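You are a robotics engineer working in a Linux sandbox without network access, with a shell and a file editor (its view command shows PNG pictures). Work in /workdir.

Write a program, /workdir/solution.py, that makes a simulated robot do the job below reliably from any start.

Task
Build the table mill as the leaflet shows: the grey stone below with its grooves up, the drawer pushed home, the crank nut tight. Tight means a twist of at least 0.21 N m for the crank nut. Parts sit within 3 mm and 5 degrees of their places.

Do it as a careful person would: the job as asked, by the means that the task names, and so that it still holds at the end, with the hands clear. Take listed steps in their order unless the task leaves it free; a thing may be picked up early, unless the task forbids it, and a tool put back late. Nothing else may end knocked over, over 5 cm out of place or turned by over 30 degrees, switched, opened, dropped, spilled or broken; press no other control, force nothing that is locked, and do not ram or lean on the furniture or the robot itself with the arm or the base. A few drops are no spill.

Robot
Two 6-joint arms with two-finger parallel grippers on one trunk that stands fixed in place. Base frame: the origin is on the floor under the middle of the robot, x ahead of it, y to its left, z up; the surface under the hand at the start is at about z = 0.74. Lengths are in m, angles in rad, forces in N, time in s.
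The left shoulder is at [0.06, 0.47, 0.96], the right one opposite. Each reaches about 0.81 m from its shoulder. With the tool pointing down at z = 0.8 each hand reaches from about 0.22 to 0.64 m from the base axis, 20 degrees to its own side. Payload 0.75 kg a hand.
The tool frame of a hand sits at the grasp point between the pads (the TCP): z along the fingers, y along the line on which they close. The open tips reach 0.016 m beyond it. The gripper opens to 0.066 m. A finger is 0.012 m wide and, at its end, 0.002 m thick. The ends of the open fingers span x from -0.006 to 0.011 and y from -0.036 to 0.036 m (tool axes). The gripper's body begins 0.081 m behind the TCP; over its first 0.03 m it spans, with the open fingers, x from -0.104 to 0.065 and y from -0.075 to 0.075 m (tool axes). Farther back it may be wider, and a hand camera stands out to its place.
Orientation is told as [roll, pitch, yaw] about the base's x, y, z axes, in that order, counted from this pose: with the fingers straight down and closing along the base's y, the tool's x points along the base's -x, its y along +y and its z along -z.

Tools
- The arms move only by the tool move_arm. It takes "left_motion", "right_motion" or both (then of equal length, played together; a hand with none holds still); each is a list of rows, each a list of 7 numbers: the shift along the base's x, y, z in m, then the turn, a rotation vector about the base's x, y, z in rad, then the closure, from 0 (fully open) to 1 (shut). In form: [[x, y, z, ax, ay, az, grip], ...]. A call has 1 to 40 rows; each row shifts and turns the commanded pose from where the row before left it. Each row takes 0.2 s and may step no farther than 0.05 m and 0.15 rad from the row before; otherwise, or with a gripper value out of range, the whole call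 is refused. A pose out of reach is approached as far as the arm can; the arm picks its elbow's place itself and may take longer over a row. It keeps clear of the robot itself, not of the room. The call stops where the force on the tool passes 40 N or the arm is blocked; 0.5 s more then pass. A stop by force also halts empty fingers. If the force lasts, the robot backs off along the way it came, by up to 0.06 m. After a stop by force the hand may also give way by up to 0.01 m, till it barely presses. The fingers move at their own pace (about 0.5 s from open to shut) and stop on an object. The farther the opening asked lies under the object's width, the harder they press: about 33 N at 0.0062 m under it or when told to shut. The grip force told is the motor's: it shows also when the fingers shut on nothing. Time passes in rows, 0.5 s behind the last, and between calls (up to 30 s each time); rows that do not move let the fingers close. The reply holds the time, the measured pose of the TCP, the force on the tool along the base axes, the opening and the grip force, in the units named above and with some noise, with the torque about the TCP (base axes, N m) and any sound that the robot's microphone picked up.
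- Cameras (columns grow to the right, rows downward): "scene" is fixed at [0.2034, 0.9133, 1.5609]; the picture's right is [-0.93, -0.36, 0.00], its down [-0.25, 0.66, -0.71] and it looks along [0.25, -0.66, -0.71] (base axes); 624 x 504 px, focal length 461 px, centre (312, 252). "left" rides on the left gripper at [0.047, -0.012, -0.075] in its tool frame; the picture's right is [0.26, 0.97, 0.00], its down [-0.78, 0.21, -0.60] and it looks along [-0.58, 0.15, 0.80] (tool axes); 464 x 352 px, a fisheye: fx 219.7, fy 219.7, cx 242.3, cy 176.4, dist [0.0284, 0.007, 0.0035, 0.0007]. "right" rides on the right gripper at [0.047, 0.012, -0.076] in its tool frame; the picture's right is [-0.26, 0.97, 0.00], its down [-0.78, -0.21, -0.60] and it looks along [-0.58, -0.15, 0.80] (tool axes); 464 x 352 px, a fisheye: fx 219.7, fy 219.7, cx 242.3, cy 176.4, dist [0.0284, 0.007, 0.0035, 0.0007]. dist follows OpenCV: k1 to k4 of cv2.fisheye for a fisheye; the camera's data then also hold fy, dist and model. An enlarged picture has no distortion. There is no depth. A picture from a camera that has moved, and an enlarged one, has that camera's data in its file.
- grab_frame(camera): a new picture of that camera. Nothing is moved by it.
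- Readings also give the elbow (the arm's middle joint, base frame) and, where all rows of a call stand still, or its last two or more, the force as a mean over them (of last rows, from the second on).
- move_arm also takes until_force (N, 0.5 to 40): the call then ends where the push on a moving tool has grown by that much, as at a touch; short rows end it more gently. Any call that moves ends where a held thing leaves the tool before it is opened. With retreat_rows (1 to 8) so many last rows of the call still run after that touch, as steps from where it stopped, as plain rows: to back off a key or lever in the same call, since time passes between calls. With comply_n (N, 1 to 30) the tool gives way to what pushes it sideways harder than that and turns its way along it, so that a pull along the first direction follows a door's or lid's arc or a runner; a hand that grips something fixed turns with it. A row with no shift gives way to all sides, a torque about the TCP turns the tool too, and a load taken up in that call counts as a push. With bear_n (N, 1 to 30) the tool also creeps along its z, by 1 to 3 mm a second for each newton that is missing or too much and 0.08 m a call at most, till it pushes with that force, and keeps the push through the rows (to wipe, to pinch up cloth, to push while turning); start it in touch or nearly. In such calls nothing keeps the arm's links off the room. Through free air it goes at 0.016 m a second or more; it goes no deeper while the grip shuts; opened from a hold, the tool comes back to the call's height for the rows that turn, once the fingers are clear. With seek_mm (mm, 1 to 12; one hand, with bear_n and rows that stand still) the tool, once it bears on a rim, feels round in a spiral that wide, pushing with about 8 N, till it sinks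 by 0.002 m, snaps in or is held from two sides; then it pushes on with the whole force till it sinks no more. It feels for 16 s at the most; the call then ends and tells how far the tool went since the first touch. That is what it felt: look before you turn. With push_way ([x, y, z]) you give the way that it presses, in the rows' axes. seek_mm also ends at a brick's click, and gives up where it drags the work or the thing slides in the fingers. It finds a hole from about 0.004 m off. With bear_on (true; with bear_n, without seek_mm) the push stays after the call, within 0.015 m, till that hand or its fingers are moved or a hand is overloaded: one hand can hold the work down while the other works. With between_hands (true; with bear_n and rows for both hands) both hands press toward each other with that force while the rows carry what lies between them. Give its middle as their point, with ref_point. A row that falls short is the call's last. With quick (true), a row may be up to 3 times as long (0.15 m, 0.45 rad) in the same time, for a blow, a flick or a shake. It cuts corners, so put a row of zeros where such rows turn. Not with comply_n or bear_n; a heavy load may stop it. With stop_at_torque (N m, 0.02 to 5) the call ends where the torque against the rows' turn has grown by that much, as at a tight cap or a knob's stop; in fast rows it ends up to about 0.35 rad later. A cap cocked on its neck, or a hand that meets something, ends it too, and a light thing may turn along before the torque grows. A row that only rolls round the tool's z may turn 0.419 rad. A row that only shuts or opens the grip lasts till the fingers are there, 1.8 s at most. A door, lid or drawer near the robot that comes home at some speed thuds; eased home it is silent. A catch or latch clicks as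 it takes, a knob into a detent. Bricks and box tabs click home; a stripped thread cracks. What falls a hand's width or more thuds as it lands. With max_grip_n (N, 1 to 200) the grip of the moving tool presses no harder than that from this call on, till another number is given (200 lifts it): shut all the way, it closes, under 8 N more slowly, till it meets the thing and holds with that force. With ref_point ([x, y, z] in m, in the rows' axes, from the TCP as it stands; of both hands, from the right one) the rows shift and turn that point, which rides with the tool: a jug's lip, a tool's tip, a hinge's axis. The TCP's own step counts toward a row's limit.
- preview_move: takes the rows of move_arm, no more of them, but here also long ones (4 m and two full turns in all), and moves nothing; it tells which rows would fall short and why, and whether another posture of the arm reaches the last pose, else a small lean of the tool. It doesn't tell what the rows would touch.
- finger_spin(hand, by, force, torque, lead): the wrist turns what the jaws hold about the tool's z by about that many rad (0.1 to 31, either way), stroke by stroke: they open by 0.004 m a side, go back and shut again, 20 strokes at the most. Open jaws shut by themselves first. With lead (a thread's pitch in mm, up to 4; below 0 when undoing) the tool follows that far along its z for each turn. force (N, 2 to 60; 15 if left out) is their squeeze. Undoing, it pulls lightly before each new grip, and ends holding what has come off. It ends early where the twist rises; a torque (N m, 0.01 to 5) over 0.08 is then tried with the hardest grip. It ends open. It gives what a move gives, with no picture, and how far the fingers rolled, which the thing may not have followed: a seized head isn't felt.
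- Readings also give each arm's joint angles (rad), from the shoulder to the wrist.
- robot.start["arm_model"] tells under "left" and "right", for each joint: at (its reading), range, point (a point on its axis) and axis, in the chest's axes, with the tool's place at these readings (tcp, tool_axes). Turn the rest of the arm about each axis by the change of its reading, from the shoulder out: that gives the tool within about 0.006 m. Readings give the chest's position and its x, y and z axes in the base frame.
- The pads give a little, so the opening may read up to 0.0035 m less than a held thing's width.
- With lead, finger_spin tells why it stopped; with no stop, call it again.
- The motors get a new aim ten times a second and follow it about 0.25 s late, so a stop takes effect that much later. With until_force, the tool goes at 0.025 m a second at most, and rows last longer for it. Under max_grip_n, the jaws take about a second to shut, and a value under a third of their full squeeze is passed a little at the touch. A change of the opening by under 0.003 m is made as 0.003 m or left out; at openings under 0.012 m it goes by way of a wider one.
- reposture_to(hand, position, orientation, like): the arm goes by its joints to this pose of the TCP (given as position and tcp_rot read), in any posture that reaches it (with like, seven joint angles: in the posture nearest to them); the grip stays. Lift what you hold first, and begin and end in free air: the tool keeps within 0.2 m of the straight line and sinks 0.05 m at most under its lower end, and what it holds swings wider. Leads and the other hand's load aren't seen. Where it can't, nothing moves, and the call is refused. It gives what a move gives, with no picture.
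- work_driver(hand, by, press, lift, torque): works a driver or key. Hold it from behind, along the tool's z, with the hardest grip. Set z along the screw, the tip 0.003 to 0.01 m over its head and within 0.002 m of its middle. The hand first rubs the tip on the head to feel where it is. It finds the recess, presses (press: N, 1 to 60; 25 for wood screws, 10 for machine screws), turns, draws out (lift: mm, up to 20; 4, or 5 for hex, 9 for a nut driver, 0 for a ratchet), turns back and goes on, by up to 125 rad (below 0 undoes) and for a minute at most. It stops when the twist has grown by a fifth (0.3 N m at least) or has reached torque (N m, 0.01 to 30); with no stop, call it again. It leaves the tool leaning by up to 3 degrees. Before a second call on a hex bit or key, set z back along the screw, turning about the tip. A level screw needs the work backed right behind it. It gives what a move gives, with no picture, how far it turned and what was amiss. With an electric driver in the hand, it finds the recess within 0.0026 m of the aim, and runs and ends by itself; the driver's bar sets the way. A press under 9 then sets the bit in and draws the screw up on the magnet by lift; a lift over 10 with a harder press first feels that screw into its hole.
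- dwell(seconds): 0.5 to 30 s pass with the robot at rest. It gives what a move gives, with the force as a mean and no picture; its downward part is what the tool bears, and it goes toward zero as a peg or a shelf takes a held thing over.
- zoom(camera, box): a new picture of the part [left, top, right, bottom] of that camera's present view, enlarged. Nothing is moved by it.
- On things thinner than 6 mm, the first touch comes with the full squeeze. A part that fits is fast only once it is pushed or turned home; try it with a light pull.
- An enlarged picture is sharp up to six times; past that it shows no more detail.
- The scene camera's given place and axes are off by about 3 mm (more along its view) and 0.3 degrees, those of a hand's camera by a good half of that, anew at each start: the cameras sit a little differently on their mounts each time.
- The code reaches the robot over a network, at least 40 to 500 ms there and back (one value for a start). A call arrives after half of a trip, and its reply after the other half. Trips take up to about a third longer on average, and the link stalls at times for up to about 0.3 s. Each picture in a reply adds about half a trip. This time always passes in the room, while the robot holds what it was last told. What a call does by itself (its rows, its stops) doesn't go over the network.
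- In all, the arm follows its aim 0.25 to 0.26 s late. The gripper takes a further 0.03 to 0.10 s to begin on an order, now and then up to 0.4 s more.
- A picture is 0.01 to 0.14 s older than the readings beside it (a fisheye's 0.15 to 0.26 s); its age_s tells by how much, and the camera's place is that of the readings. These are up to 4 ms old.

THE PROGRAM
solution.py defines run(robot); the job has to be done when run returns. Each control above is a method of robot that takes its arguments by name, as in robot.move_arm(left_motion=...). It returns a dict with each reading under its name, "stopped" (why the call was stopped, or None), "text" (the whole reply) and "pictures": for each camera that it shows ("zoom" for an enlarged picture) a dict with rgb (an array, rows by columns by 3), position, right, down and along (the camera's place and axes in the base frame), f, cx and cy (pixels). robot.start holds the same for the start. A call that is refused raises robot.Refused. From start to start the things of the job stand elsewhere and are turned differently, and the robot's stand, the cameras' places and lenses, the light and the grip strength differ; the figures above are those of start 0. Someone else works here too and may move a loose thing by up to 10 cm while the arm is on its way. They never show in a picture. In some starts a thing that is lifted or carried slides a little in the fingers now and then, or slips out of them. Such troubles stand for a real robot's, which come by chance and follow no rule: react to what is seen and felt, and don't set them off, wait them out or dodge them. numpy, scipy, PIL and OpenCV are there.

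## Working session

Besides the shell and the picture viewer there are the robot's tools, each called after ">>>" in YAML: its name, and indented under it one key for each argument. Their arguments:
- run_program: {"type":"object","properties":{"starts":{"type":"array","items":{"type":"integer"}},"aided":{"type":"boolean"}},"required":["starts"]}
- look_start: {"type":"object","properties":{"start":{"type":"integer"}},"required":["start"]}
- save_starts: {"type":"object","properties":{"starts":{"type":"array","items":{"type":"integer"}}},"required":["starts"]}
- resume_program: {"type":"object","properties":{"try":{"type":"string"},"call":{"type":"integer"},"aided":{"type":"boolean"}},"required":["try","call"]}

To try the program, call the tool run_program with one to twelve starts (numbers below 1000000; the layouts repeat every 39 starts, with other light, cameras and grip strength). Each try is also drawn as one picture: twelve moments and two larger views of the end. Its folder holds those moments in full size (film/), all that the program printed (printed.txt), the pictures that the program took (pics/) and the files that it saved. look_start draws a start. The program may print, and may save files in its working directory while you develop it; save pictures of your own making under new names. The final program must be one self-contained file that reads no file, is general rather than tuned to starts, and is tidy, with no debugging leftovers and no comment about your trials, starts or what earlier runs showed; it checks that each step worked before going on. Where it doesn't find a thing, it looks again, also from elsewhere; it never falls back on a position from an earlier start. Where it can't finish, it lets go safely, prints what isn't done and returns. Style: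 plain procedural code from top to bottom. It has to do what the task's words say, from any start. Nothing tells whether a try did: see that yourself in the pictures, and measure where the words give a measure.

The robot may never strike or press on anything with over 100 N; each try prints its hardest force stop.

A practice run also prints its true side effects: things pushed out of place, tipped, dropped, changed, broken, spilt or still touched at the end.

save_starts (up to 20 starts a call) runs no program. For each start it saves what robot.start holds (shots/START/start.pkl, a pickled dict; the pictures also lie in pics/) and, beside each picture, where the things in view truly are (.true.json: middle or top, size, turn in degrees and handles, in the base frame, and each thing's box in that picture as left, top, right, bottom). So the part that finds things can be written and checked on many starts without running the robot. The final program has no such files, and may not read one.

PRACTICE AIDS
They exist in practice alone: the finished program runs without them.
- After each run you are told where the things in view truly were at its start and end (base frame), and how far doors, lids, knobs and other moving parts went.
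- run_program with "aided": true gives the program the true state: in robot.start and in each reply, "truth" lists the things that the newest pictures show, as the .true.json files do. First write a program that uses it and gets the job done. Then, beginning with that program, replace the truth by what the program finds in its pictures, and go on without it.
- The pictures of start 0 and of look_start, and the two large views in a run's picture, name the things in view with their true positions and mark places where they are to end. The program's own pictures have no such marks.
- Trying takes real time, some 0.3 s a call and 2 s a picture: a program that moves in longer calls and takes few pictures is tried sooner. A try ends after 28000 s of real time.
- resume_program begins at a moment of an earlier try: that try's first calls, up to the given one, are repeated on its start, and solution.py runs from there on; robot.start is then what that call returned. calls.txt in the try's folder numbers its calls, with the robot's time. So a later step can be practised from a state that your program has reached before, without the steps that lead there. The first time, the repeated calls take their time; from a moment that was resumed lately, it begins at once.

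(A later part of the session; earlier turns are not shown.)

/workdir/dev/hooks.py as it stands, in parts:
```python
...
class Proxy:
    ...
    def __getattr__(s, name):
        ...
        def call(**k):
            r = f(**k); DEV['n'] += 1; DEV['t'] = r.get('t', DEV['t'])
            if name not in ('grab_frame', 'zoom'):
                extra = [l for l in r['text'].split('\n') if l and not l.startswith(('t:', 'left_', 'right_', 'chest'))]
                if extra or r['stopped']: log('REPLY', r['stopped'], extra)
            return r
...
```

```bash
cd /workdir && ls runs/012_start0 runs/012_start0/dbg | head -120; cat runs/012_start0/log.txt | cut -c1-200
```

```text
runs/012_start0:
calls.txt
dbg
film
film.png
joints.txt
log.txt
pics
printed.txt
solution.py

runs/012_start0/dbg:
0033_bed_scene.jpg
0033_case_left.jpg
0033_case_scene.jpg
0033_crank_left.jpg
0033_crank_scene.jpg
0033_damsel_scene.jpg
0033_drawer_scene.jpg
0033_frame_scene.jpg
0033_hopper_scene.jpg
0033_leg1_right.jpg
0033_leg1_scene.jpg
0033_leg2_right.jpg
0033_leg2_scene.jpg
0033_leg3_right.jpg
0033_leg3_scene.jpg
0033_leg4_right.jpg
0033_leg4_scene.jpg
0033_lid_scene.jpg
0033_nut_scene.jpg
0033_runner_scene.jpg
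0033_rynd_left.jpg
0033_rynd_scene.jpg
0033_spindle_left.jpg
0033_spindle_scene.jpg
0036_drawer_left.jpg
0036_drawer_scene.jpg
0041_drawer_left.jpg
0054_drawer_left.jpg
0054_drawer_scene.jpg
0061_drawer_left.jpg
0061_drawer_right.jpg
0061_drawer_scene.jpg
0070_drawer_left.jpg
0070_drawer_right.jpg
0070_drawer_scene.jpg
0076_drawer_left.jpg
0076_drawer_right.jpg
0076_drawer_scene.jpg
0086_drawer_left.jpg
0086_drawer_right.jpg
0086_drawer_scene.jpg
0089_bed_left.jpg
0089_bed_scene.jpg
0094_bed_left.jpg
0105_bed_left.jpg
0105_bed_scene.jpg
0111_bed_left.jpg
0111_bed_right.jpg
0111_bed_scene.jpg
0122_bed_left.jpg
0122_bed_right.jpg
0122_bed_scene.jpg
0131_bed_left.jpg
0131_bed_right.jpg
0131_bed_scene.jpg
0140_bed_left.jpg
0140_bed_right.jpg
0140_bed_scene.jpg
0145_bed_left.jpg
0145_bed_right.jpg
0145_bed_scene.jpg
0155_bed_left.jpg
0155_bed_right.jpg
0155_bed_scene.jpg
0158_spindle_left.jpg
0158_spindle_scene.jpg
0163_spindle_left.jpg
0172_spindle_left.jpg
0172_spindle_scene.jpg
0179_spindle_left.jpg
0179_spindle_right.jpg
0179_spindle_scene.jpg
0194_spindle_left.jpg
0194_spindle_right.jpg
0194_spindle_scene.jpg
0198_spindle_left.jpg
0198_spindle_right.jpg
0198_spindle_scene.jpg
0204_spindle_left.jpg
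0204_spindle_right.jpg
0204_spindle_scene.jpg
0212_spindle_left.jpg
0212_spindle_right.jpg
0212_spindle_scene.jpg
0221_spindle_left.jpg
0221_spindle_right.jpg
0221_spindle_scene.jpg
0224_rynd_left.jpg
0224_rynd_scene.jpg
0229_rynd_left.jpg
0238_rynd_left.jpg
0238_rynd_scene.jpg
0244_rynd_left.jpg
0244_rynd_right.jpg
0244_rynd_scene.jpg
0254_rynd_left.jpg
0254_rynd_right.jpg
0254_rynd_scene.jpg
0258_rynd_left.jpg
0258_rynd_right.jpg
0258_rynd_scene.jpg
0267_rynd_left.jpg
0267_rynd_right.jpg
0267_rynd_scene.jpg
0274_rynd_left.jpg
0274_rynd_right.jpg
0274_rynd_scene.jpg
0284_rynd_left.jpg
[   0    0.0     0] > survey
[   1    3.3     0]  REPLY None ["left joints allow a turn about the tool's z of: [2.967, -2.967]"]
[   2    6.6     0]  REPLY None ["right joints allow a turn about the tool's z of: [2.967, -2.967]"]
[  11    6.6    26]  finds bed True 0.66@[590. 354.] 0.51@[418. 336.] 0.31@[410. 150.] 0.25@[449. -61.] 0.24@[ 620. -125.]
[  11    6.6    26]  finds case True 0.68@[533. 527.] 0.68@[533. 527.] 0.68@[533. 527.] 0.20@[ 621. -152.] 0.20@[ 626. -157.]
[  11    6.6    26]  finds crank True 0.60@[284. 555.] 0.60@[284. 554.] 0.27@[766. 377.] 0.27@[763. 379.] 0.25@[ 341. -204.]
[  11    6.6    26]  finds damsel True 0.57@[386. 466.] 0.34@[758. 388.] 0.32@[303. 592.] 0.29@[757. 564.] 0.26@[743. 570.]
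[  11    6.6    26]  finds drawer True 0.67@[300. -49.] 0.66@[300. -48.] 0.66@[287. -54.] 0.39@[395. 169.] 0.39@[273. -12.]
[  11    6.6    26]  finds frame True 0.71@[ 517. -325.] 0.71@[ 517. -324.] 0.68@[ 517. -324.] 0.30@[ 383. -343.] 0.20@[ 384. -365.]
[  11    6.6    26]  finds hopper True 0.68@[ 622. -111.] 0.68@[ 621. -111.] 0.67@[ 622. -113.] 0.28@[588. -53.] 0.22@[ 500. -312.]
[  11    6.6    26]  finds lid True 0.61@[450. -79.] 0.61@[450. -79.] 0.61@[450. -79.] 0.54@[ 664. -203.] 0.51@[ 663. -204.]
[  11    6.6    26]  finds nut True 0.61@[354.  21.] 0.60@[354.  21.] 0.60@[354.  21.] 0.39@[290. 433.] 0.38@[280. 548.]
[  11    6.6    26]  finds runner True 0.66@[417. 336.] 0.52@[587. 357.] 0.28@[ 616. -114.] 0.27@[ 631. -145.] 0.25@[600. -86.]
[  11    6.6    26]  finds rynd True 0.71@[289. 432.] 0.43@[340. 518.] 0.27@[284. 440.] 0.27@[ 420. -370.] 0.26@[355.  14.]
[  12   40.6    26]  REPLY None ["left joints allow a turn about the tool's z of: [3.142, -2.793]"]
[  12   40.6    26]  travel (1) ('left', array([ 3.3,  1.4, -2.3,  2.1, 10. , 18.2]))
[  14   45.3    26]  REPLY None ["left joints allow a turn about the tool's z of: [4.363, -1.571]"]
[  14   45.3    26]  travel (1) ('left', array([  2.5,   0.9,   6.7, -23.2, -17.8,  -4.7]))
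[  16   50.6    26]  REPLY None ["left joints allow a turn about the tool's z of: [2.967, -2.967]"]
[  16   50.6    26]  travel (1) ('left', array([-1.3, -3.2,  3.3, 22. , -8.3,  3.3]))
[  18   53.9    26]  REPLY None ["left joints allow a turn about the tool's z of: [2.269, -3.665]"]
[  18   53.9    26]  travel (1) ('left', array([ -0.6,  -0.4,  -0.2,  -8.5, -14.1,  -1. ]))
[  20   56.8    26]  REPLY None ["left joints allow a turn about the tool's z of: [1.745, -4.189]"]
[  20   56.8    26]  travel (1) ('left', array([-0.5, -0.2, -2.3, -5.4,  0.3, -1. ]))
[  21   56.8    29]  calibrate_mount (0) ('left', array([ 5.3,  0.8, -4.1, -0.8,  1. ,  2.7]), np.float64(0.8460921040864127))
[  21   56.8    29]  calibrate left True score 0.64/700 [ -4.9  -0.3   2.2  77.8  -1.8 -39.7] r [-0.1 -0.2  0.   0.8 -0.1  0. ]
[  21   56.8    29]  calibrate left True score 0.65/700 [-1.7 -1.6 -1.7 -1.4 -1.5 -2. ] r [-0.1 -0.1 -0.3 -0.2 -0.1 -0.4]
[  21   56.8    29]  calibrate left True score 0.61/700 [-3.7 -2.6 -0.3  0.9  0.  -0.7] r [-0.6 -0.2  0.   1.6 -0.1  0.1]
[  21   56.8    29]  calibrate left True score 0.64/700 [-1.6 -0.3 -1.3  3.   3.  -0. ] r [-0.6  0.1 -0.7  2.2  1.3 -0.2]
[  21   56.8    29]  calibrate left True score 0.62/700 [-0.5  0.3 -0.1  5.3  2.2  2.2] r [-0.5  0.2 -0.4  4.1  1.7  1.3]
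[  22   63.0    29]  REPLY None ["left joints allow a turn about the tool's z of: [2.967, -2.967]"]
[  22   63.0    29]  travel (1) ('left', array([-0.9, -0.1,  1.1, 27.9, 14.3,  1.6]))
[  23   67.9    29]  REPLY None ["right joints allow a turn about the tool's z of: [2.793, -3.142]"]
[  23   67.9    29]  travel (1) ('right', array([  4.9,   1. ,  -1.5,  -0.1,  10. , -19. ]))
[  25   72.4    29]  REPLY None ["right joints allow a turn about the tool's z of: [1.571, -4.363]"]
[  25   72.4    29]  travel (1) ('right', array([ 3. , -1.7,  7.5, 28.2, -9.1, -6.8]))
[  27   77.7    29]  REPLY None ["right joints allow a turn about the tool's z of: [2.967, -2.967]"]
[  27   77.7    29]  travel (1) ('right', array([ -0.8,   1.5,   4. , -25.2, -25. ,   8.1]))
[  29   80.9    29]  REPLY None ["right joints allow a turn about the tool's z of: [3.665, -2.269]"]
[  29   80.9    29]  travel (1) ('right', array([-1.6,  1.3, -0.9, 13.2, -8.6,  8.3]))
[  31   83.8    29]  REPLY None ["right joints allow a turn about the tool's z of: [4.189, -1.745]"]
[  31   83.8    29]  travel (1) ('right', array([-3.3, -2. , -2.2,  6.6, -2.5,  0. ]))
[  32   83.8    31]  calibrate_mount (0) ('right', array([-2.1, -2.7,  0.2, -4.6, -2.5,  2.2]), np.float64(0.8258538896056912))
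[  32   83.8    31]  calibrate right True score 0.69/685 [ -4.7  -2.8   1.7  25.8  15.4 -41.2] r [-0.  -0.1  0.   0.2  0.  -0.1]
[  32   83.8    31]  calibrate right True score 0.82/275 [ 1.4  0.4 -0.4 -4.3  0.7  0.1] r [ 0.1  0.  -0.1 -1.3  0.1 -0.2]
[  32   83.8    32]  calibrate right True score 0.65/700 [-1.3 -0.8  1.   0.5 -5.2 -2.1] r [-0.4 -0.3  0.3 -0.6 -2.  -1.2]
[  32   83.8    32]  calibrate right True score 0.60/700 [-0.1 -1.5 -0.5  4.7 -2.8  5.3] r [-0.1 -0.5 -0.3  1.4 -2.2  1.7]
[  32   83.8    32]  calibrate right True score 0.62/700 [-0.5 -0.1  0.1  3.   3.3  2.9] r [-0.3 -0.2  0.1  1.6  0.5  2.1]
[  33   90.2    32]  REPLY None ["right joints allow a turn about the tool's z of: [2.967, -2.967]"]
[  33   90.2    32]  travel (1) ('right', array([ -3. ,  -2.3,   0.6, -25.8,   6.4,   3. ]))
[  33   90.2    32]  measure drawer True score 0.71 s:0.69/289 s:0.72/258 s:0.71/220 l:0.69/139 moved [-0.   0.6  0.4  3.5 -0.1  2.3]
[  33   90.2    32]  PRINT drawer True [ 0.3 -0.   0.8] 1
[  33   90.2    32]  measure bed True score 0.74 s:0.82/219 s:0.74/300 s:0.75/275 l:0.59/99 moved [ 0.5 -0.7 -0.7 -4.4 -0.7  0. ]
[  33   90.2    32]  PRINT bed True [0.6 0.4 0.8] 0
[  33   90.2    32]  measure spindle True score 0.56 s:0.56/36 l:0.56/23 l:0.55/23 moved [-0.7  0.9  0.3 -0.7  0.8 -0. ]
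[  33   90.2    32]  PRINT spindle True [0.3 0.5 0.8] 0
[  33   90.2    32]  measure rynd True score 0.78 s:0.81/188 s:0.78/187 l:0.78/123 l:0.70/114 moved [-0.   0.1  0.3 -1.2  0.6  0. ]
[  33   90.2    32]  PRINT rynd True [0.3 0.4 0.8] 0
[  33   90.2    32]  measure runner True score 0.71 s:0.71/300 s:0.71/275 s:0.71/300 l:0.75/150 moved [ 0.1 -0.1 -0.  -6.2 -5.5  0. ]
[  33   90.2    32]  PRINT runner True [0.4 0.3 0.8] 1
[  33   90.2    32]  measure case True score 0.70 s:0.72/300 s:0.72/300 l:0.67/269 l:0.69/300 moved [-0.1  0.2  0.3  0.3  0.2 -0.3]
[  33   90.2    32]  PRINT case True [0.5 0.5 0.8] 0
[  33   90.2    32]  measure damsel True score 0.64 s:0.70/112 s:0.68/96 s:0.68/63 l:0.48/62 moved [ 0.1 -0.1  0.   1.6  0.6  0. ]
[  33   90.2    32]  PRINT damsel True [0.4 0.5 0.8] 0
[  33   90.2    32]  measure leg1 True score 0.63 s:0.60/128 s:0.61/110 r:0.73/73 moved [-0.3 -0.3  0.2 -4.3 -0.5  0. ]
[  33   90.2    32]  PRINT leg1 True [ 0.3 -0.2  0.8] 0
[  33   90.2    32]  measure leg2 True score 0.57 s:0.54/91 s:0.44/76 r:0.79/50 r:0.59/74 moved [-0.2 -0.3  0.1 -0.4 -1.7 -0. ]
[  33   90.2    33]  PRINT leg2 True [ 0.3 -0.2  0.8] 0
[  33   90.2    33]  measure leg3 True score 0.66 s:0.62/86 s:0.69/51 r:0.77/76 r:0.52/48 moved [-0.1 -0.5  0.1 -2.4 -0.5  0. ]
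[  33   90.2    33]  PRINT leg3 True [ 0.3 -0.3  0.8] 0
[  33   90.2    33]  measure leg4 True score 0.71 s:0.65/83 s:0.81/24 r:0.78/79 moved [-0.1 -0.4  0.2 -4.4  0.8 -0. ]
[  33   90.2    33]  PRINT leg4 True [ 0.3 -0.3  0.8] 0
[  33   90.2    33]  measure frame True score 0.74 s:0.74/300 s:0.72/300 s:0.76/300 s:0.73/300 moved [-0.1  0.2  0.1 -0.1 -1.   0.4]
[  33   90.2    33]  PRINT frame True [ 0.5 -0.3  0.8] 0
[  33   90.2    33]  measure hopper True score 0.68 s:0.70/300 s:0.72/300 s:0.70/300 r:0.62/259 moved [ 0.5 -1.3 -1.  -1.6  1.5 -1.7]
[  33   90.2    33]  PRINT hopper True [ 0.6 -0.1  0.8] 0
[  33   90.2    33]  measure crank True score 0.67 s:0.65/228 l:0.67/126 l:0.74/101 moved [ 0.2 -0.5 -1.1  2.   1.7  0.5]
[  33   90.2    33]  PRINT crank True [0.3 0.6 0.8] 0
[  33   90.2    33]  measure lid True score 0.69 s:0.63/257 s:0.66/219 s:0.57/184 s:0.69/229 moved [-0.1  0.4  0.3  0.5 -1.   1.9]
[  33   90.2    33]  PRINT lid True [ 0.4 -0.1  0.8] 0
[  33   90.2    33]  measure nut True score 0.76 s:0.79/78 s:0.75/65 s:0.82/43 l:0.79/45 moved [ 0.1 -0.6 -0.6 -4.2 -0.2  5.7]
[  33   90.2    33]  PRINT nut True [0.4 0.  0.8] 0
[  33   90.2    33] > mount drawer 0.008 0.008
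[  33   90.2    34]  plan_fetching (0) ('drawer', np.float64(0.9), ('left', 'tilt', 1, 'camz', np.float64(-0.01), 'w', np.float64(4.0), 'at', array([ -2.5, -24. ,  36. ])))
[  33   90.2    34]  > take drawer
[  34   97.2    34]   REPLY None ["left joints allow a turn about the tool's z of: [1.396, -4.538]"]
[  34   97.2    34]   travel (1) ('left', array([  4.5,  -4.2,   6.7, -34.5, -21.8,  -3.6]))
[  35   97.2    34]   calibrate left True score 0.62/231 [-0.4 -0.  -2.8  1.9  1.   4.9] r [ 0.1 -0.2 -1.1  1.3  0.8  3.4]
[  36   97.2    34]   measure drawer True score 0.67 l:0.69/273 s:0.66/300 moved [-0.1 -0.1 -0.1 -0.1 -0.5  3.8]
[  37   99.1    34]   REPLY None ["left joints allow a turn about the tool's z of: [1.396, -4.538]"]
[  38  100.2    34]   REPLY None ["left joints allow a turn about the tool's z of: [1.396, -4.538]"]
[  38  100.2    34]   settle (2) ('left', array([ 0.8, -1. ,  1.2, -5.9,  1.7,  7.1]))
[  39  102.0    34]   REPLY None ["left joints allow a turn about the tool's z of: [1.396, -4.538]"]
[  40  103.8    34]   REPLY None ["left joints allow a turn about the tool's z of: [1.396, -4.538]"]
[  40  103.8    34]   slide (2) ('left', 'left 0.1', array([ 0.9,  0.2, -0.1,  0.7, -2.6, -1.2]), array([ 0.5, -1.7,  2.5]))
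[  41  103.8    34]   calibrate left True score 0.69/192 [ 0.6 -0.5  1.   5.6 -1.6  1.4] r [ 0.4 -0.3 -0.2  4.5 -0.8  3.2]
[  41  103.8    34]   measure drawer True score 0.70 l:0.71/290 moved [-0.1 -0.5 -0.1  2.9  3.   0.1]
[  42  105.3    34]   REPLY None ["left joints allow a turn about the tool's z of: [1.396, -4.538]"]
[  43  106.4    34]   REPLY None ["left joints allow a turn about the tool's z of: [1.396, -4.538]"]
[  43  106.4    34]   settle (2) ('left', array([ 0.9, -0.5, -0.1, -2.2,  1.5, -2.7]))
[  44  107.8    34]   REPLY None ["left joints allow a turn about the tool's z of: [1.396, -4.538]"]
[  45  109.1    34]   REPLY None ["left joints allow a turn about the tool's z of: [1.396, -4.538]"]
[  45  109.1    34]   slide (2) ('left', 'left -1.6', array([ 1.1, -1.6,  1.8, -7.5, -4.9, -0.9]), array([-2.6,  2.3,  2.8]))
[  46  110.2    34]   REPLY None ["left joints allow a turn about the tool's z of: [1.396, -4.538]"]
[  46  110.2    34]   settle (1) ('left', array([ 0.2,  0.6, -0.9, -1.3, -3.9,  0.4]))
[  47  111.4    34]   REPLY None ["left joints allow a turn about the tool's z of: [1.396, -4.538]"]
[  47  111.4    34]   set_opening (1) ('left', '0.0 -> 2.9')
[  48  112.9    34]   REPLY None ["left joints allow a turn about the tool's z of: [1.396, -4.538]"]
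[  49  114.4    34]   REPLY None ["left joints allow a turn about the tool's z of: [1.396, -4.538]"]
[  50  116.0    34]   REPLY None ["left joints allow a turn about the tool's z of: [1.396, -4.538]"]
[  51  117.3    34]   REPLY None ["left joints allow a turn about the tool's z of: [1.396, -4.538]"]
[  52  118.5    34]   REPLY None ["left joints allow a turn about the tool's z of: [1.396, -4.538]"]
[  52  118.5    34]   slide (5) ('left', 'left 1.0', array([-0. , -0.4,  1. , -4. , -1.6,  0. ]), array([ 0. , -0.8, -4.8]))
[  53  118.5    34]   calibrate left True score 0.66/273 [-0.2  0.  -1.4  0.7  1.3  0.9] r [ 0.  -0.1 -1.   2.2  0.8  1.8]
[  54  118.5    34]   measure drawer True score 0.64 l:0.64/228 s:0.65/300 moved [-1.  -0.4  2.2 -1.3  0.5 -5.1]
[  54  118.5    34]  > set_down left 0.008 0.008
[  55  126.9    36]   REPLY None ["right hand out of reach, approached as far as the arm can: row 27 (row 27: the arm would meet the robot's body; short by 0.007 m and 0.0 rad)", "right joints allow a
[  55  126.9    36]   travel (1) ('right', array([ 10.4,   9. , -10.7, -12.7,  23.4, -37.2]))
[  56  136.7    37]   REPLY None ["left joints allow a turn about the tool's z of: [3.84, -2.269]"]
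[  57  137.6    37]   REPLY None ["left joints allow a turn about the tool's z of: [3.84, -2.269]"]
[  57  137.6    37]   travel (2) ('left', array([ 2.6, -0.3, -6.3, 26.5, 45.1,  5.4]))
[  58  138.7    37]   REPLY None ["left joints allow a turn about the tool's z of: [3.84, -2.269]"]
[  58  138.7    37]   settle (1) ('left', array([ 1. , -0.4,  0.2, -1.5, -1.6, -8.2]))
[  59  138.7    37]   calibrate left True score 0.66/679 [ 1.   1.   1.  -0.9 -0.1  0.1] r [ 0.5  0.5  0.7 -0.7 -0.4  0. ]
[  60  138.7    37]   calibrate right True score 0.58/595 [ 0.6 -2.9 -2.5 -7.9  1.9  1.9] r [ 0.4 -1.1 -1.2 -3.  -1.8 -1.1]
< truncated lines 246-419 >
...ool's z of: [0.873, -5.236]"]
[ 182  292.5    51]   REPLY None ["left joints allow a turn about the tool's z of: [0.873, -5.236]"]
[ 182  292.5    51]   settle (3) ('left', array([ 0.5, -0.5,  4.6, -6. , -6.4,  1.6]))
[ 183  294.0    51]   REPLY None ["left joints allow a turn about the tool's z of: [0.873, -5.061]"]
[ 184  295.3    51]   REPLY None ["left joints allow a turn about the tool's z of: [0.873, -5.061]"]
[ 185  296.2    51]   REPLY None ["left joints allow a turn about the tool's z of: [0.873, -5.061]"]
[ 185  296.2    51]   slide (3) ('left', 'left 0.8', array([-0.3,  0. , -0.8,  4.6,  5.2, -4.5]), array([-0.1,  0.6,  3. ]))
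[ 186  297.4    51]   REPLY None ["left joints allow a turn about the tool's z of: [0.873, -5.061]"]
[ 187  298.5    51]   REPLY None ["left joints allow a turn about the tool's z of: [0.873, -5.061]"]
[ 188  299.6    51]   REPLY None ["left joints allow a turn about the tool's z of: [0.873, -5.061]"]
[ 189  300.7    51]   REPLY None ["left joints allow a turn about the tool's z of: [0.873, -5.061]"]
[ 190  301.8    51]   REPLY None ["left joints allow a turn about the tool's z of: [0.873, -5.061]"]
[ 191  303.0    51]   REPLY None ["left joints allow a turn about the tool's z of: [0.873, -5.061]"]
[ 191  303.0    51]   settle (6) ('left', array([ 0.7,  0.6,  0.5,  2.7, -5.3, -1.8]))
[ 192  303.0    51]   calibrate left True score 0.68/700 [ 0.2  0.   0.4  2.2 -0.4 -0.7] r [ 0.2 -0.   0.5  3.  -0.7 -1.3]
[ 193  303.0    51]   calibrate right True score 0.69/278 [-0.1 -0.1 -0.  -0.2 -0.3  0.3] r [-0.  -0.3 -0.1 -1.8 -0.1 -0.9]
[ 194  303.0    51]   measure spindle True score 0.66 l:0.61/58 r:0.59/74 s:0.76/69 moved [ 0.2 -0.   0.2 -3.1 -3.   0.3]
[ 195  305.3    51]   REPLY None ["left joints allow a turn about the tool's z of: [0.873, -5.061]"]
[ 195  305.3    51]   settle (1) ('left', array([ 0.4, -0. ,  0.5,  2.5, -4.6, -1.2]))
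[ 196  305.3    51]   calibrate left True score 0.69/700 [-0.1 -0.2 -0.2  0.4 -0.5 -0. ] r [ 0.1 -0.2  0.2  2.9 -1.1 -1.1]
[ 197  305.3    51]   calibrate right True score 0.69/281 [-0.1 -0.1  0.1  0.   0.   0.2] r [-0.1 -0.4  0.  -1.7 -0.1 -0.6]
[ 198  305.3    51]   measure spindle True score 0.64 l:0.60/57 r:0.60/71 s:0.72/57 moved [-0.1 -0.  -0.2  0.1  0.7  0.2]
[ 199  307.7    52]   REPLY None ["left joints allow a turn about the tool's z of: [0.873, -5.061]"]
[ 200  308.8    52]   REPLY None ["left joints allow a turn about the tool's z of: [0.873, -5.061]"]
[ 201  309.9    52]   REPLY None ["left joints allow a turn about the tool's z of: [0.873, -5.061]"]
[ 201  309.9    52]   settle (3) ('left', array([0. , 0.6, 0. , 8.3, 0.4, 0.6]))
[ 202  309.9    52]   calibrate left True score 0.69/700 [-0.1  0.   0.1  0.6  0.2 -0.5] r [-0.  -0.1  0.2  2.8 -0.6 -1.4]
[ 203  309.9    52]   calibrate right True score 0.70/274 [-0.  -0.1  0.  -0.1 -0.   0.3] r [-0.1 -0.4  0.1 -1.7 -0.1 -0.4]
[ 204  309.9    52]   measure spindle True score 0.64 l:0.59/58 r:0.57/73 s:0.73/70 moved [ 0.   0.   0.2  0.7 -0.6 -0. ]
[ 205  312.2    52]   REPLY None ["left joints allow a turn about the tool's z of: [0.873, -5.061]"]
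[ 206  313.4    52]   REPLY None ["left joints allow a turn about the tool's z of: [0.873, -5.061]"]
[ 207  314.5    52]   REPLY None ["left joints allow a turn about the tool's z of: [0.873, -5.061]"]
[ 208  315.6    52]   REPLY None ["left joints allow a turn about the tool's z of: [0.873, -5.061]"]
[ 209  316.8    52]   REPLY None ["left joints allow a turn about the tool's z of: [0.873, -5.061]"]
[ 209  316.8    52]   slide (5) ('left', 'left 9.6', array([-1.9, -0.8, -9.6,  1.9,  8.4,  0.4]), array([ 2.8, -0.8, 10.9]))
[ 210  316.8    52]   calibrate left True score 0.69/700 [ 0.2  0.2  0.4  1.  -0.1  0.8] r [ 0.1  0.1  0.5  2.5 -0.5 -0.1]
[ 211  316.8    52]   calibrate right True score 0.66/320 [-0.1  0.   0.1 -0.2  0.4 -0. ] r [-0.2 -0.3  0.1 -1.8  0.2 -0.4]
[ 212  316.8    52]   measure spindle True score 0.54 l:0.47/47 r:0.49/43 s:0.80/29 moved [ -1.8  -0.3   0.  -12.1  93.6  -4.2]
[ 212  316.8    52]   PRINT spindle on seat [ -0.6  -0.2  -9.4 -14.2  85.3  -2.9]
[ 213  319.4    52]   REPLY None ["left joints allow a turn about the tool's z of: [0.873, -5.061]"]
[ 214  320.7    52]   REPLY None ["left joints allow a turn about the tool's z of: [0.873, -5.061]"]
[ 214  320.7    52]   relax (2) ('left', array([ 1.6, -1.2,  2.1]))
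[ 215  321.9    52]   REPLY None ["left joints allow a turn about the tool's z of: [0.873, -5.061]"]
[ 215  321.9    52]   set_opening (1) ('left', '19.6 -> 19.4')
[ 216  323.2    52]   REPLY None ["left joints allow a turn about the tool's z of: [0.873, -5.061]"]
[ 217  324.5    52]   REPLY None ["left joints allow a turn about the tool's z of: [0.873, -5.061]"]
[ 217  324.5    52]   slide (2) ('left', 'left 1.1', array([ 0.1, -0.4,  1.1, -1.4, -4.9, -5.1]), array([ 0.9, -0.3, -4.8]))
[ 218  327.1    52]   REPLY None ["left joints allow a turn about the tool's z of: [0.873, -5.061]"]
[ 218  327.1    52]   slide (1) ('left', 'left 0.1', array([-1. , -0.5, -0. ,  1.2,  0.3,  2.9]), array([ 0.8,  0. , -4.7]))
[ 219  327.1    52]   calibrate left True score 0.68/700 [-0.1  0.3 -0.9  2.1  1.2 -0.8] r [-0.   0.4 -0.5  3.3  0.8 -0.7]
[ 220  327.1    52]   calibrate right True score 0.67/324 [ 0.1 -0.   0.1 -0.4  0.8 -0.4] r [-0.1 -0.3  0.2 -2.   0.9 -0.7]
[ 221  327.1    52]   measure spindle True score 0.61 l:0.54/35 r:0.61/57 s:0.65/77 moved [  0.2  -1.1  -5.7  14.6 -77.6  -0.7]
[ 221  327.1    53]   PRINT spindle let go [ -0.6   0.3 -15.7   4.    9.5  -5.1]
[ 221  327.1    53] > mount rynd 0.04 0.04
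[ 221  327.1    55]  plan_fetching (0) ('rynd', np.float64(2.6), ('left', 'tilt', 15, 'camz', np.float64(0.26), 'w', np.float64(31.9), 'at', array([ 5.2, -1.4, 20.5])))
[ 221  327.1    55]  > take rynd
[ 222  339.7    56]   REPLY None ["left joints allow a turn about the tool's z of: [2.967, -3.142]"]
[ 222  339.7    56]   travel (1) ('left', array([ 7.1,  0.6, -6.4, 14.9, 62.3, 10.5]))
[ 223  339.7    56]   calibrate left True score 0.68/515 [-0.6  0.7 -0.4 -2.4 -5.5  0.7] r [-0.5  0.6 -0.3 -2.1 -4.9  0.6]
[ 224  339.7    56]   measure rynd True score 0.74 l:0.75/215 s:0.73/300 moved [-0.   0.1  0.3  2.4 -1.2 -0. ]
[ 225  341.7    56]   REPLY None ["left joints allow a turn about the tool's z of: [2.967, -3.142]"]
[ 226  342.8    56]   REPLY None ["left joints allow a turn about the tool's z of: [2.967, -3.142]"]
[ 226  342.8    56]   settle (2) ('left', array([-0.9,  0. , -0.2, -1.2,  4.2, -2.6]))
[ 227  344.6    56]   REPLY None ["left joints allow a turn about the tool's z of: [2.967, -3.142]"]
[ 228  346.1    56]   REPLY None ["left joints allow a turn about the tool's z of: [2.967, -3.142]"]
[ 228  346.1    56]   slide (2) ('left', 'left -0.6', array([-0. , -0.2,  0.6, -1.1, -0.3, -1. ]), array([ 1.2, -0.1,  2.9]))
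[ 229  346.1    56]   calibrate left True score 0.68/373 [0.4 0.5 0.2 0.7 0.6 1.2] r [ 0.1  0.8  0.1 -0.4 -2.   1.4]
[ 229  346.1    56]   measure rynd True score 0.75 l:0.75/251 moved [-0.2  0.1 -0.1  0.2  0.3  0. ]
[ 229  346.1    56]   settle (0) ('left', array([-0.9, -0.7,  0. , -0.7, -0.9, -2.6]))
[ 230  347.8    56]   REPLY None ["left joints allow a turn about the tool's z of: [2.967, -3.142]"]
[ 231  349.0    56]   REPLY None ["left joints allow a turn about the tool's z of: [2.967, -3.142]"]
[ 231  349.0    56]   slide (2) ('left', 'left -0.4', array([ 0. ,  1. ,  0.4,  0.3, -0.5,  7.8]), array([1.2, 0.3, 2.8]))
[ 231  349.0    56]   settle (0) ('left', array([ 0. ,  1. ,  0.4,  0.3, -0.5,  7.8]))
[ 232  350.1    56]   REPLY None ["left joints allow a turn about the tool's z of: [2.967, -3.142]"]
[ 232  350.1    56]   set_opening (1) ('left', '0.0 -> 28.8')
[ 233  351.7    56]   REPLY None ["left joints allow a turn about the tool's z of: [2.967, -3.142]"]
[ 234  353.2    56]   REPLY None ["left joints allow a turn about the tool's z of: [2.967, -3.142]"]
[ 235  354.5    56]   REPLY None ["left joints allow a turn about the tool's z of: [2.967, -3.142]"]
[ 236  355.8    56]   REPLY None ["left joints allow a turn about the tool's z of: [2.967, -3.142]"]
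[ 236  355.8    56]   slide (4) ('left', 'left -0.7', array([-0.5, -0.2, -0.7, -0.3,  1.1, -1.7]), array([-0.3, -0.1, -5.6]))
[ 237  355.8    56]   calibrate left True score 0.73/343 [ 0.3  0.3  0.1 -2.1 -1.2  0.6] r [ 0.3  0.6  0.1 -2.1 -2.   1.2]
[ 238  355.8    56]   measure rynd True score 0.73 l:0.74/250 s:0.73/300 moved [ 0.3  0.1 -0.4  3.  -3.  -3.7]
[ 238  355.8    56]  > set_down left 0.04 0.04
[ 239  364.3    56]   REPLY None ["left joints allow a turn about the tool's z of: [0.873, -5.236]"]
[ 239  364.3    56]   travel (1) ('left', array([  0.4,   0.7,  13.7, -41.7, -38. , -15.2]))
[ 240  365.4    56]   REPLY None ["left joints allow a turn about the tool's z of: [0.873, -5.236]"]
[ 241  366.5    56]   REPLY None ["left joints allow a turn about the tool's z of: [0.873, -5.236]"]
[ 241  366.5    56]   settle (2) ('left', array([-0.2,  0.9,  0.6,  1.8, -1.3,  8.5]))
[ 242  366.5    56]   calibrate left True score 0.68/700 [-0.1 -0.2  0.2  2.5 -0.3 -1.5] r [-0.  -0.2  0.1  2.3 -0.3 -1.4]
[ 243  366.5    56]   calibrate right True score 0.72/134 [ 0.1  0.1  0.1 -0.5  0.4 -0.2] r [ 0.1 -0.2  0.3 -2.2  1.3 -0.8]
[ 244  366.5    56]   measure rynd True score 0.78 l:0.80/255 r:0.83/193 s:0.72/207 moved [-0.1  0.  -0.3  1.2 -4.4 -2.4]
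[ 245  368.7    56]   REPLY None ["left joints allow a turn about the tool's z of: [0.873, -5.236]"]
[ 246  369.9    56]   REPLY None ["left joints allow a turn about the tool's z of: [0.873, -5.236]"]
[ 247  371.0    56]   REPLY None ["left joints allow a turn about the tool's z of: [0.873, -5.061]"]
[ 247  371.0    56]   settle (3) ('left', array([ 0.1,  0.1,  3.5, -3.6, -4.1,  0.5]))
[ 248  371.9    56]   REPLY None ["left joints allow a turn about the tool's z of: [0.873, -5.061]"]
[ 248  371.9    56]   slide (1) ('left', 'left -1.7', array([ 0. , -1. ,  1.7, -1.9, -2.1,  2.5]), array([12. , -8.4, -2.2]))
[ 249  373.1    56]   REPLY None ["left joints allow a turn about the tool's z of: [0.873, -5.061]"]
[ 250  374.3    56]   REPLY None ["left joints allow a turn about the tool's z of: [0.873, -5.061]"]
[ 251  375.4    56]   REPLY None ["left joints allow a turn about the tool's z of: [0.873, -5.061]"]
[ 251  375.4    56]   settle (3) ('left', array([-0. ,  0.4, -0.8,  1.3,  6.2,  2.1]))
[ 252  375.4    57]   calibrate left True score 0.67/700 [ 0.2 -0.3  0.3  1.3 -0.2 -0.4] r [ 0.1 -0.3  0.3  2.4 -0.3 -1.1]
[ 253  375.4    57]   calibrate right True score 0.70/174 [ 0.1  0.   0.   0.   0.3 -0.1] r [ 0.1 -0.2  0.3 -2.   1.4 -0.8]
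[ 254  375.4    57]   measure rynd True score 0.80 l:0.79/255 r:0.82/200 s:0.78/209 moved [ 0.  -0.   0.   0.9 -1.3 -2.2]
[ 255  377.7    57]   REPLY None ["left joints allow a turn about the tool's z of: [0.873, -5.061]"]
[ 255  377.7    57]   settle (1) ('left', array([ 0.6,  0.2, -0.1, -5.2,  2.3,  4.7]))
[ 256  377.7    57]   calibrate left True score 0.68/700 [-0.3  0.  -0.1  0.5  0.2  0. ] r [-0.2 -0.2  0.2  2.5 -0.1 -0.9]
[ 257  377.7    57]   calibrate right True score 0.71/173 [ 0.1  0.1  0.   0.   0.3 -0.2] r [ 0.1 -0.1  0.3 -1.9  1.6 -0.9]
[ 258  377.7    57]   measure rynd True score 0.80 l:0.79/255 r:0.83/199 s:0.76/209 moved [-0.   0.  -0.  -1.6  1.1 -0.5]
[ 259  380.0    57]   REPLY None ["left joints allow a turn about the tool's z of: [0.873, -5.061]"]
[ 260  381.1    57]   REPLY None ["left joints allow a turn about the tool's z of: [0.873, -5.061]"]
[ 261  382.3    57]   REPLY None ["left joints allow a turn about the tool's z of: [0.873, -5.061]"]
[ 262  383.5    57]   REPLY None ["left joints allow a turn about the tool's z of: [0.873, -5.061]"]
[ 263  384.6    57]   REPLY None ["left joints allow a turn about the tool's z of: [0.873, -5.061]"]
[ 264  385.7    57]   REPLY None ["left joints allow a turn about the tool's z of: [0.873, -5.061]"]
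[ 264  385.7    57]   settle (6) ('left', array([-0.1,  0.8, -0.4,  4.2,  1. ,  0.2]))
[ 265  385.7    57]   calibrate left True score 0.68/700 [ 0.2  0.1  0.2  1.   0.  -0.2] r [ 0.1 -0.   0.3  2.4 -0.  -0.7]
[ 266  385.7    57]   calibrate right True score 0.72/176 [ 0.1  0.   0.  -0.1  0.3 -0. ] r [ 0.2 -0.1  0.3 -1.9  1.7 -0.8]
[ 267  385.7    57]   measure rynd True score 0.79 l:0.79/256 r:0.83/199 s:0.77/209 moved [ 0.1 -0.   0.1  2.2 -2.1 -1.2]
[ 268  388.0    57]   REPLY None ["left joints allow a turn about the tool's z of: [0.873, -5.061]"]
[ 269  389.1    57]   REPLY None ["left joints allow a turn about the tool's z of: [0.873, -5.061]"]
[ 270  390.2    57]   REPLY None ["left joints allow a turn about the tool's z of: [0.873, -5.061]"]
[ 271  391.4    57]   REPLY None ["left joints allow a turn about the tool's z of: [0.873, -5.061]"]
[ 271  391.4    57]   slide (4) ('left', 'left 44.0', array([ -4.8,   2.2, -43.8,   9.2,  20.3,  -2.6]), array([ 1. , -0.3,  8.1]))
[ 272  391.4    57]   calibrate left True score 0.66/700 [ 0.8 -0.4  0.5 -2.5 -1.6  0.3] r [ 0.8 -0.4  0.6 -0.9 -1.5 -0.1]
[ 273  391.4    57]   calibrate right True score 0.69/227 [ 0.1 -0.1 -0.  -0.2 -0.4  0.5] r [ 0.2 -0.2  0.2 -2.   1.3 -0.4]
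[ 274  391.4    57]   measure rynd True score 0.73 l:0.72/246 r:0.76/212 s:0.70/209 moved [ -0.2   0.1  -0.2  -8.3   3.1 -11.8]
[ 274  391.4    57]   PRINT rynd on seat [  6.9  -2.8  24.2 -18.8 -15.6  -7. ]
[ 275  393.8    57]   REPLY None ["left joints allow a turn about the tool's z of: [0.873, -5.061]"]
[ 276  395.1    57]   REPLY None ["left joints allow a turn about the tool's z of: [0.873, -5.061]"]
[ 276  395.1    57]   relax (2) ('left', array([ 3.1, -2.6, -1. ]))
[ 277  396.2    57]   REPLY None ["left joints allow a turn about the tool's z of: [0.873, -5.061]"]
[ 277  396.2    57]   set_opening (1) ('left', '39.8 -> 40.0')
[ 278  397.6    57]   REPLY None ["left joints allow a turn about the tool's z of: [0.873, -5.061]"]
[ 279  398.8    57]   REPLY None ["left joints allow a turn about the tool's z of: [0.873, -5.061]"]
[ 279  398.8    57]   slide (2) ('left', 'left -0.6', array([-1.1, -0.8, -0.7, -3.3, -0.4, -3.5]), array([ 0.6,  0.5, -4.8]))
[ 280  401.3    57]   REPLY None ["left joints allow a turn about the tool's z of: [0.873, -5.061]"]
[ 281  402.2    57]   REPLY None ["left joints allow a turn about the tool's z of: [0.873, -5.061]"]
[ 281  402.2    57]   slide (2) ('left', 'left -5.1', array([-1.6, -0.4, -5.4,  3.6,  9.3, -0.7]), array([-8.3,  6. , -1.3]))
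[ 282  402.2    57]   calibrate left True score 0.66/700 [-0.4  0.2  0.1  3.1  0.8 -1.1] r [-0.  -0.   0.4  2.5  0.  -1.1]
[ 283  402.2    57]   calibrate right True score 0.67/221 [-0.  -0.1 -0.  -0.1 -0.3 -0.1] r [ 0.2 -0.3  0.2 -2.   0.9 -0.5]
[ 284  402.2    59]   measure rynd False score 0.11 l:0.12/178 r:0.16/217 s:0.09/300 moved [ -1.9   0.7   1.5 -15.1  69.3  -6.4]
[ 284  402.2    59]   PRINT rynd let go [  5.4  -2.3  24.5 -17.6 -16.7  -9.8]
[ 284  402.2    59] END
```

```bash
cd /workdir && sed -i "s/if l and not l.startswith(('t:', 'left_', 'right_', 'chest'))\]/if l and not l.startswith(('t:', 'left_', 'right_', 'chest')) and 'joints allow' not in l]/" dev/hooks.py && cat > dev/mont.py <<'E'
import sys,cv2,numpy as np,glob
# usage: mont.py cols width files...
cols=int(sys.argv[1]); W=int(sys.argv[2]); fs=sys.argv[3:]
ims=[cv2.imread(f) for f in fs]; w=W//cols
ims=[cv2.resize(i,(w,int(i.shape[0]*w/i.shape[1])),interpolation=cv2.INTER_AREA) for i in ims]
for i,f in zip(ims,fs): cv2.putText(i,f.split('/')[-1][:-4],(4,14),0,0.45,(0,255,255),1)
h=max(i.shape[0] for i in ims); out=np.zeros((h*((len(ims)+cols-1)//cols),w*cols,3),np.uint8)
for k,i in enumerate(ims): out[k//cols*h:k//cols*h+i.shape[0],k%cols*w:k%cols*w+w]=i
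cv2.imwrite('/workdir/tmp/a.png',out)
E
cd runs/012_start0/dbg && python3 /workdir/dev/mont.py 3 1800 0267_rynd_left.jpg 0267_rynd_right.jpg 0267_rynd_scene.jpg 0274_rynd_left.jpg 0274_rynd_right.jpg 0274_rynd_scene.jpg; grep -h "PRINT.*\(seat\|let go\)" ../log.txt ../../012_start7/log.txt
```

```text
[  76  151.5    38]   PRINT drawer on seat [ 0.6 -0.1  0.5  6.2 -7.   3.1]
[  86  162.4    38]   PRINT drawer let go [ 0.8 -0.7  0.1  2.4 -4.   4.2]
[ 145  235.9    46]   PRINT bed on seat [  4.   -0.3   7.2 -11.3 -10.8  -3.9]
[ 155  246.9    49]   PRINT bed let go [  0.9  -0.3  -0.5  -0.9  -3.3 -20.8]
[ 212  316.8    52]   PRINT spindle on seat [ -0.6  -0.2  -9.4 -14.2  85.3  -2.9]
[ 221  327.1    53]   PRINT spindle let go [ -0.6   0.3 -15.7   4.    9.5  -5.1]
[ 274  391.4    57]   PRINT rynd on seat [  6.9  -2.8  24.2 -18.8 -15.6  -7. ]
[ 284  402.2    59]   PRINT rynd let go [  5.4  -2.3  24.5 -17.6 -16.7  -9.8]
[  74  140.3    38]   PRINT drawer on seat [ 0.2 -1.6 -0.  -2.5 -5.2 -1.5]
[  82  149.2    39]   PRINT drawer let go [ 0.2 -1.3 -0.1 -5.4 -3.3 -1. ]
[ 135  212.4    48]   PRINT bed on seat [  2.    1.6  -0.7   3.7  -4.6 -17.8]
[ 145  222.4    49]   PRINT bed let go [  1.9   1.5  -0.7   1.1  -3.4 -19.5]
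[ 209  288.2    54]   PRINT bed on seat [  3.2   0.2   6.6  -2.  -17.9  -7.5]
[ 219  299.1    55]   PRINT bed let go [ -0.7   0.9  -0.6  -1.8  -2.4 -11.9]
[ 286  378.2    58]   PRINT spindle on seat [ -0.1   0.5 -15.6  26.7  42.4  -5.3]
[ 294  386.4    59]   PRINT spindle let go [ -0.8   1.9 -15.7  23.8   9.2 -14.3]
[ 352  448.7    64]   PRINT rynd on seat [  4.3  -2.6  24.3 -14.6 -11.5   9.2]
[ 361  459.0    67]   PRINT rynd let go [  3.7  -1.9  24.4 -13.3 -15.3   7. ]
```

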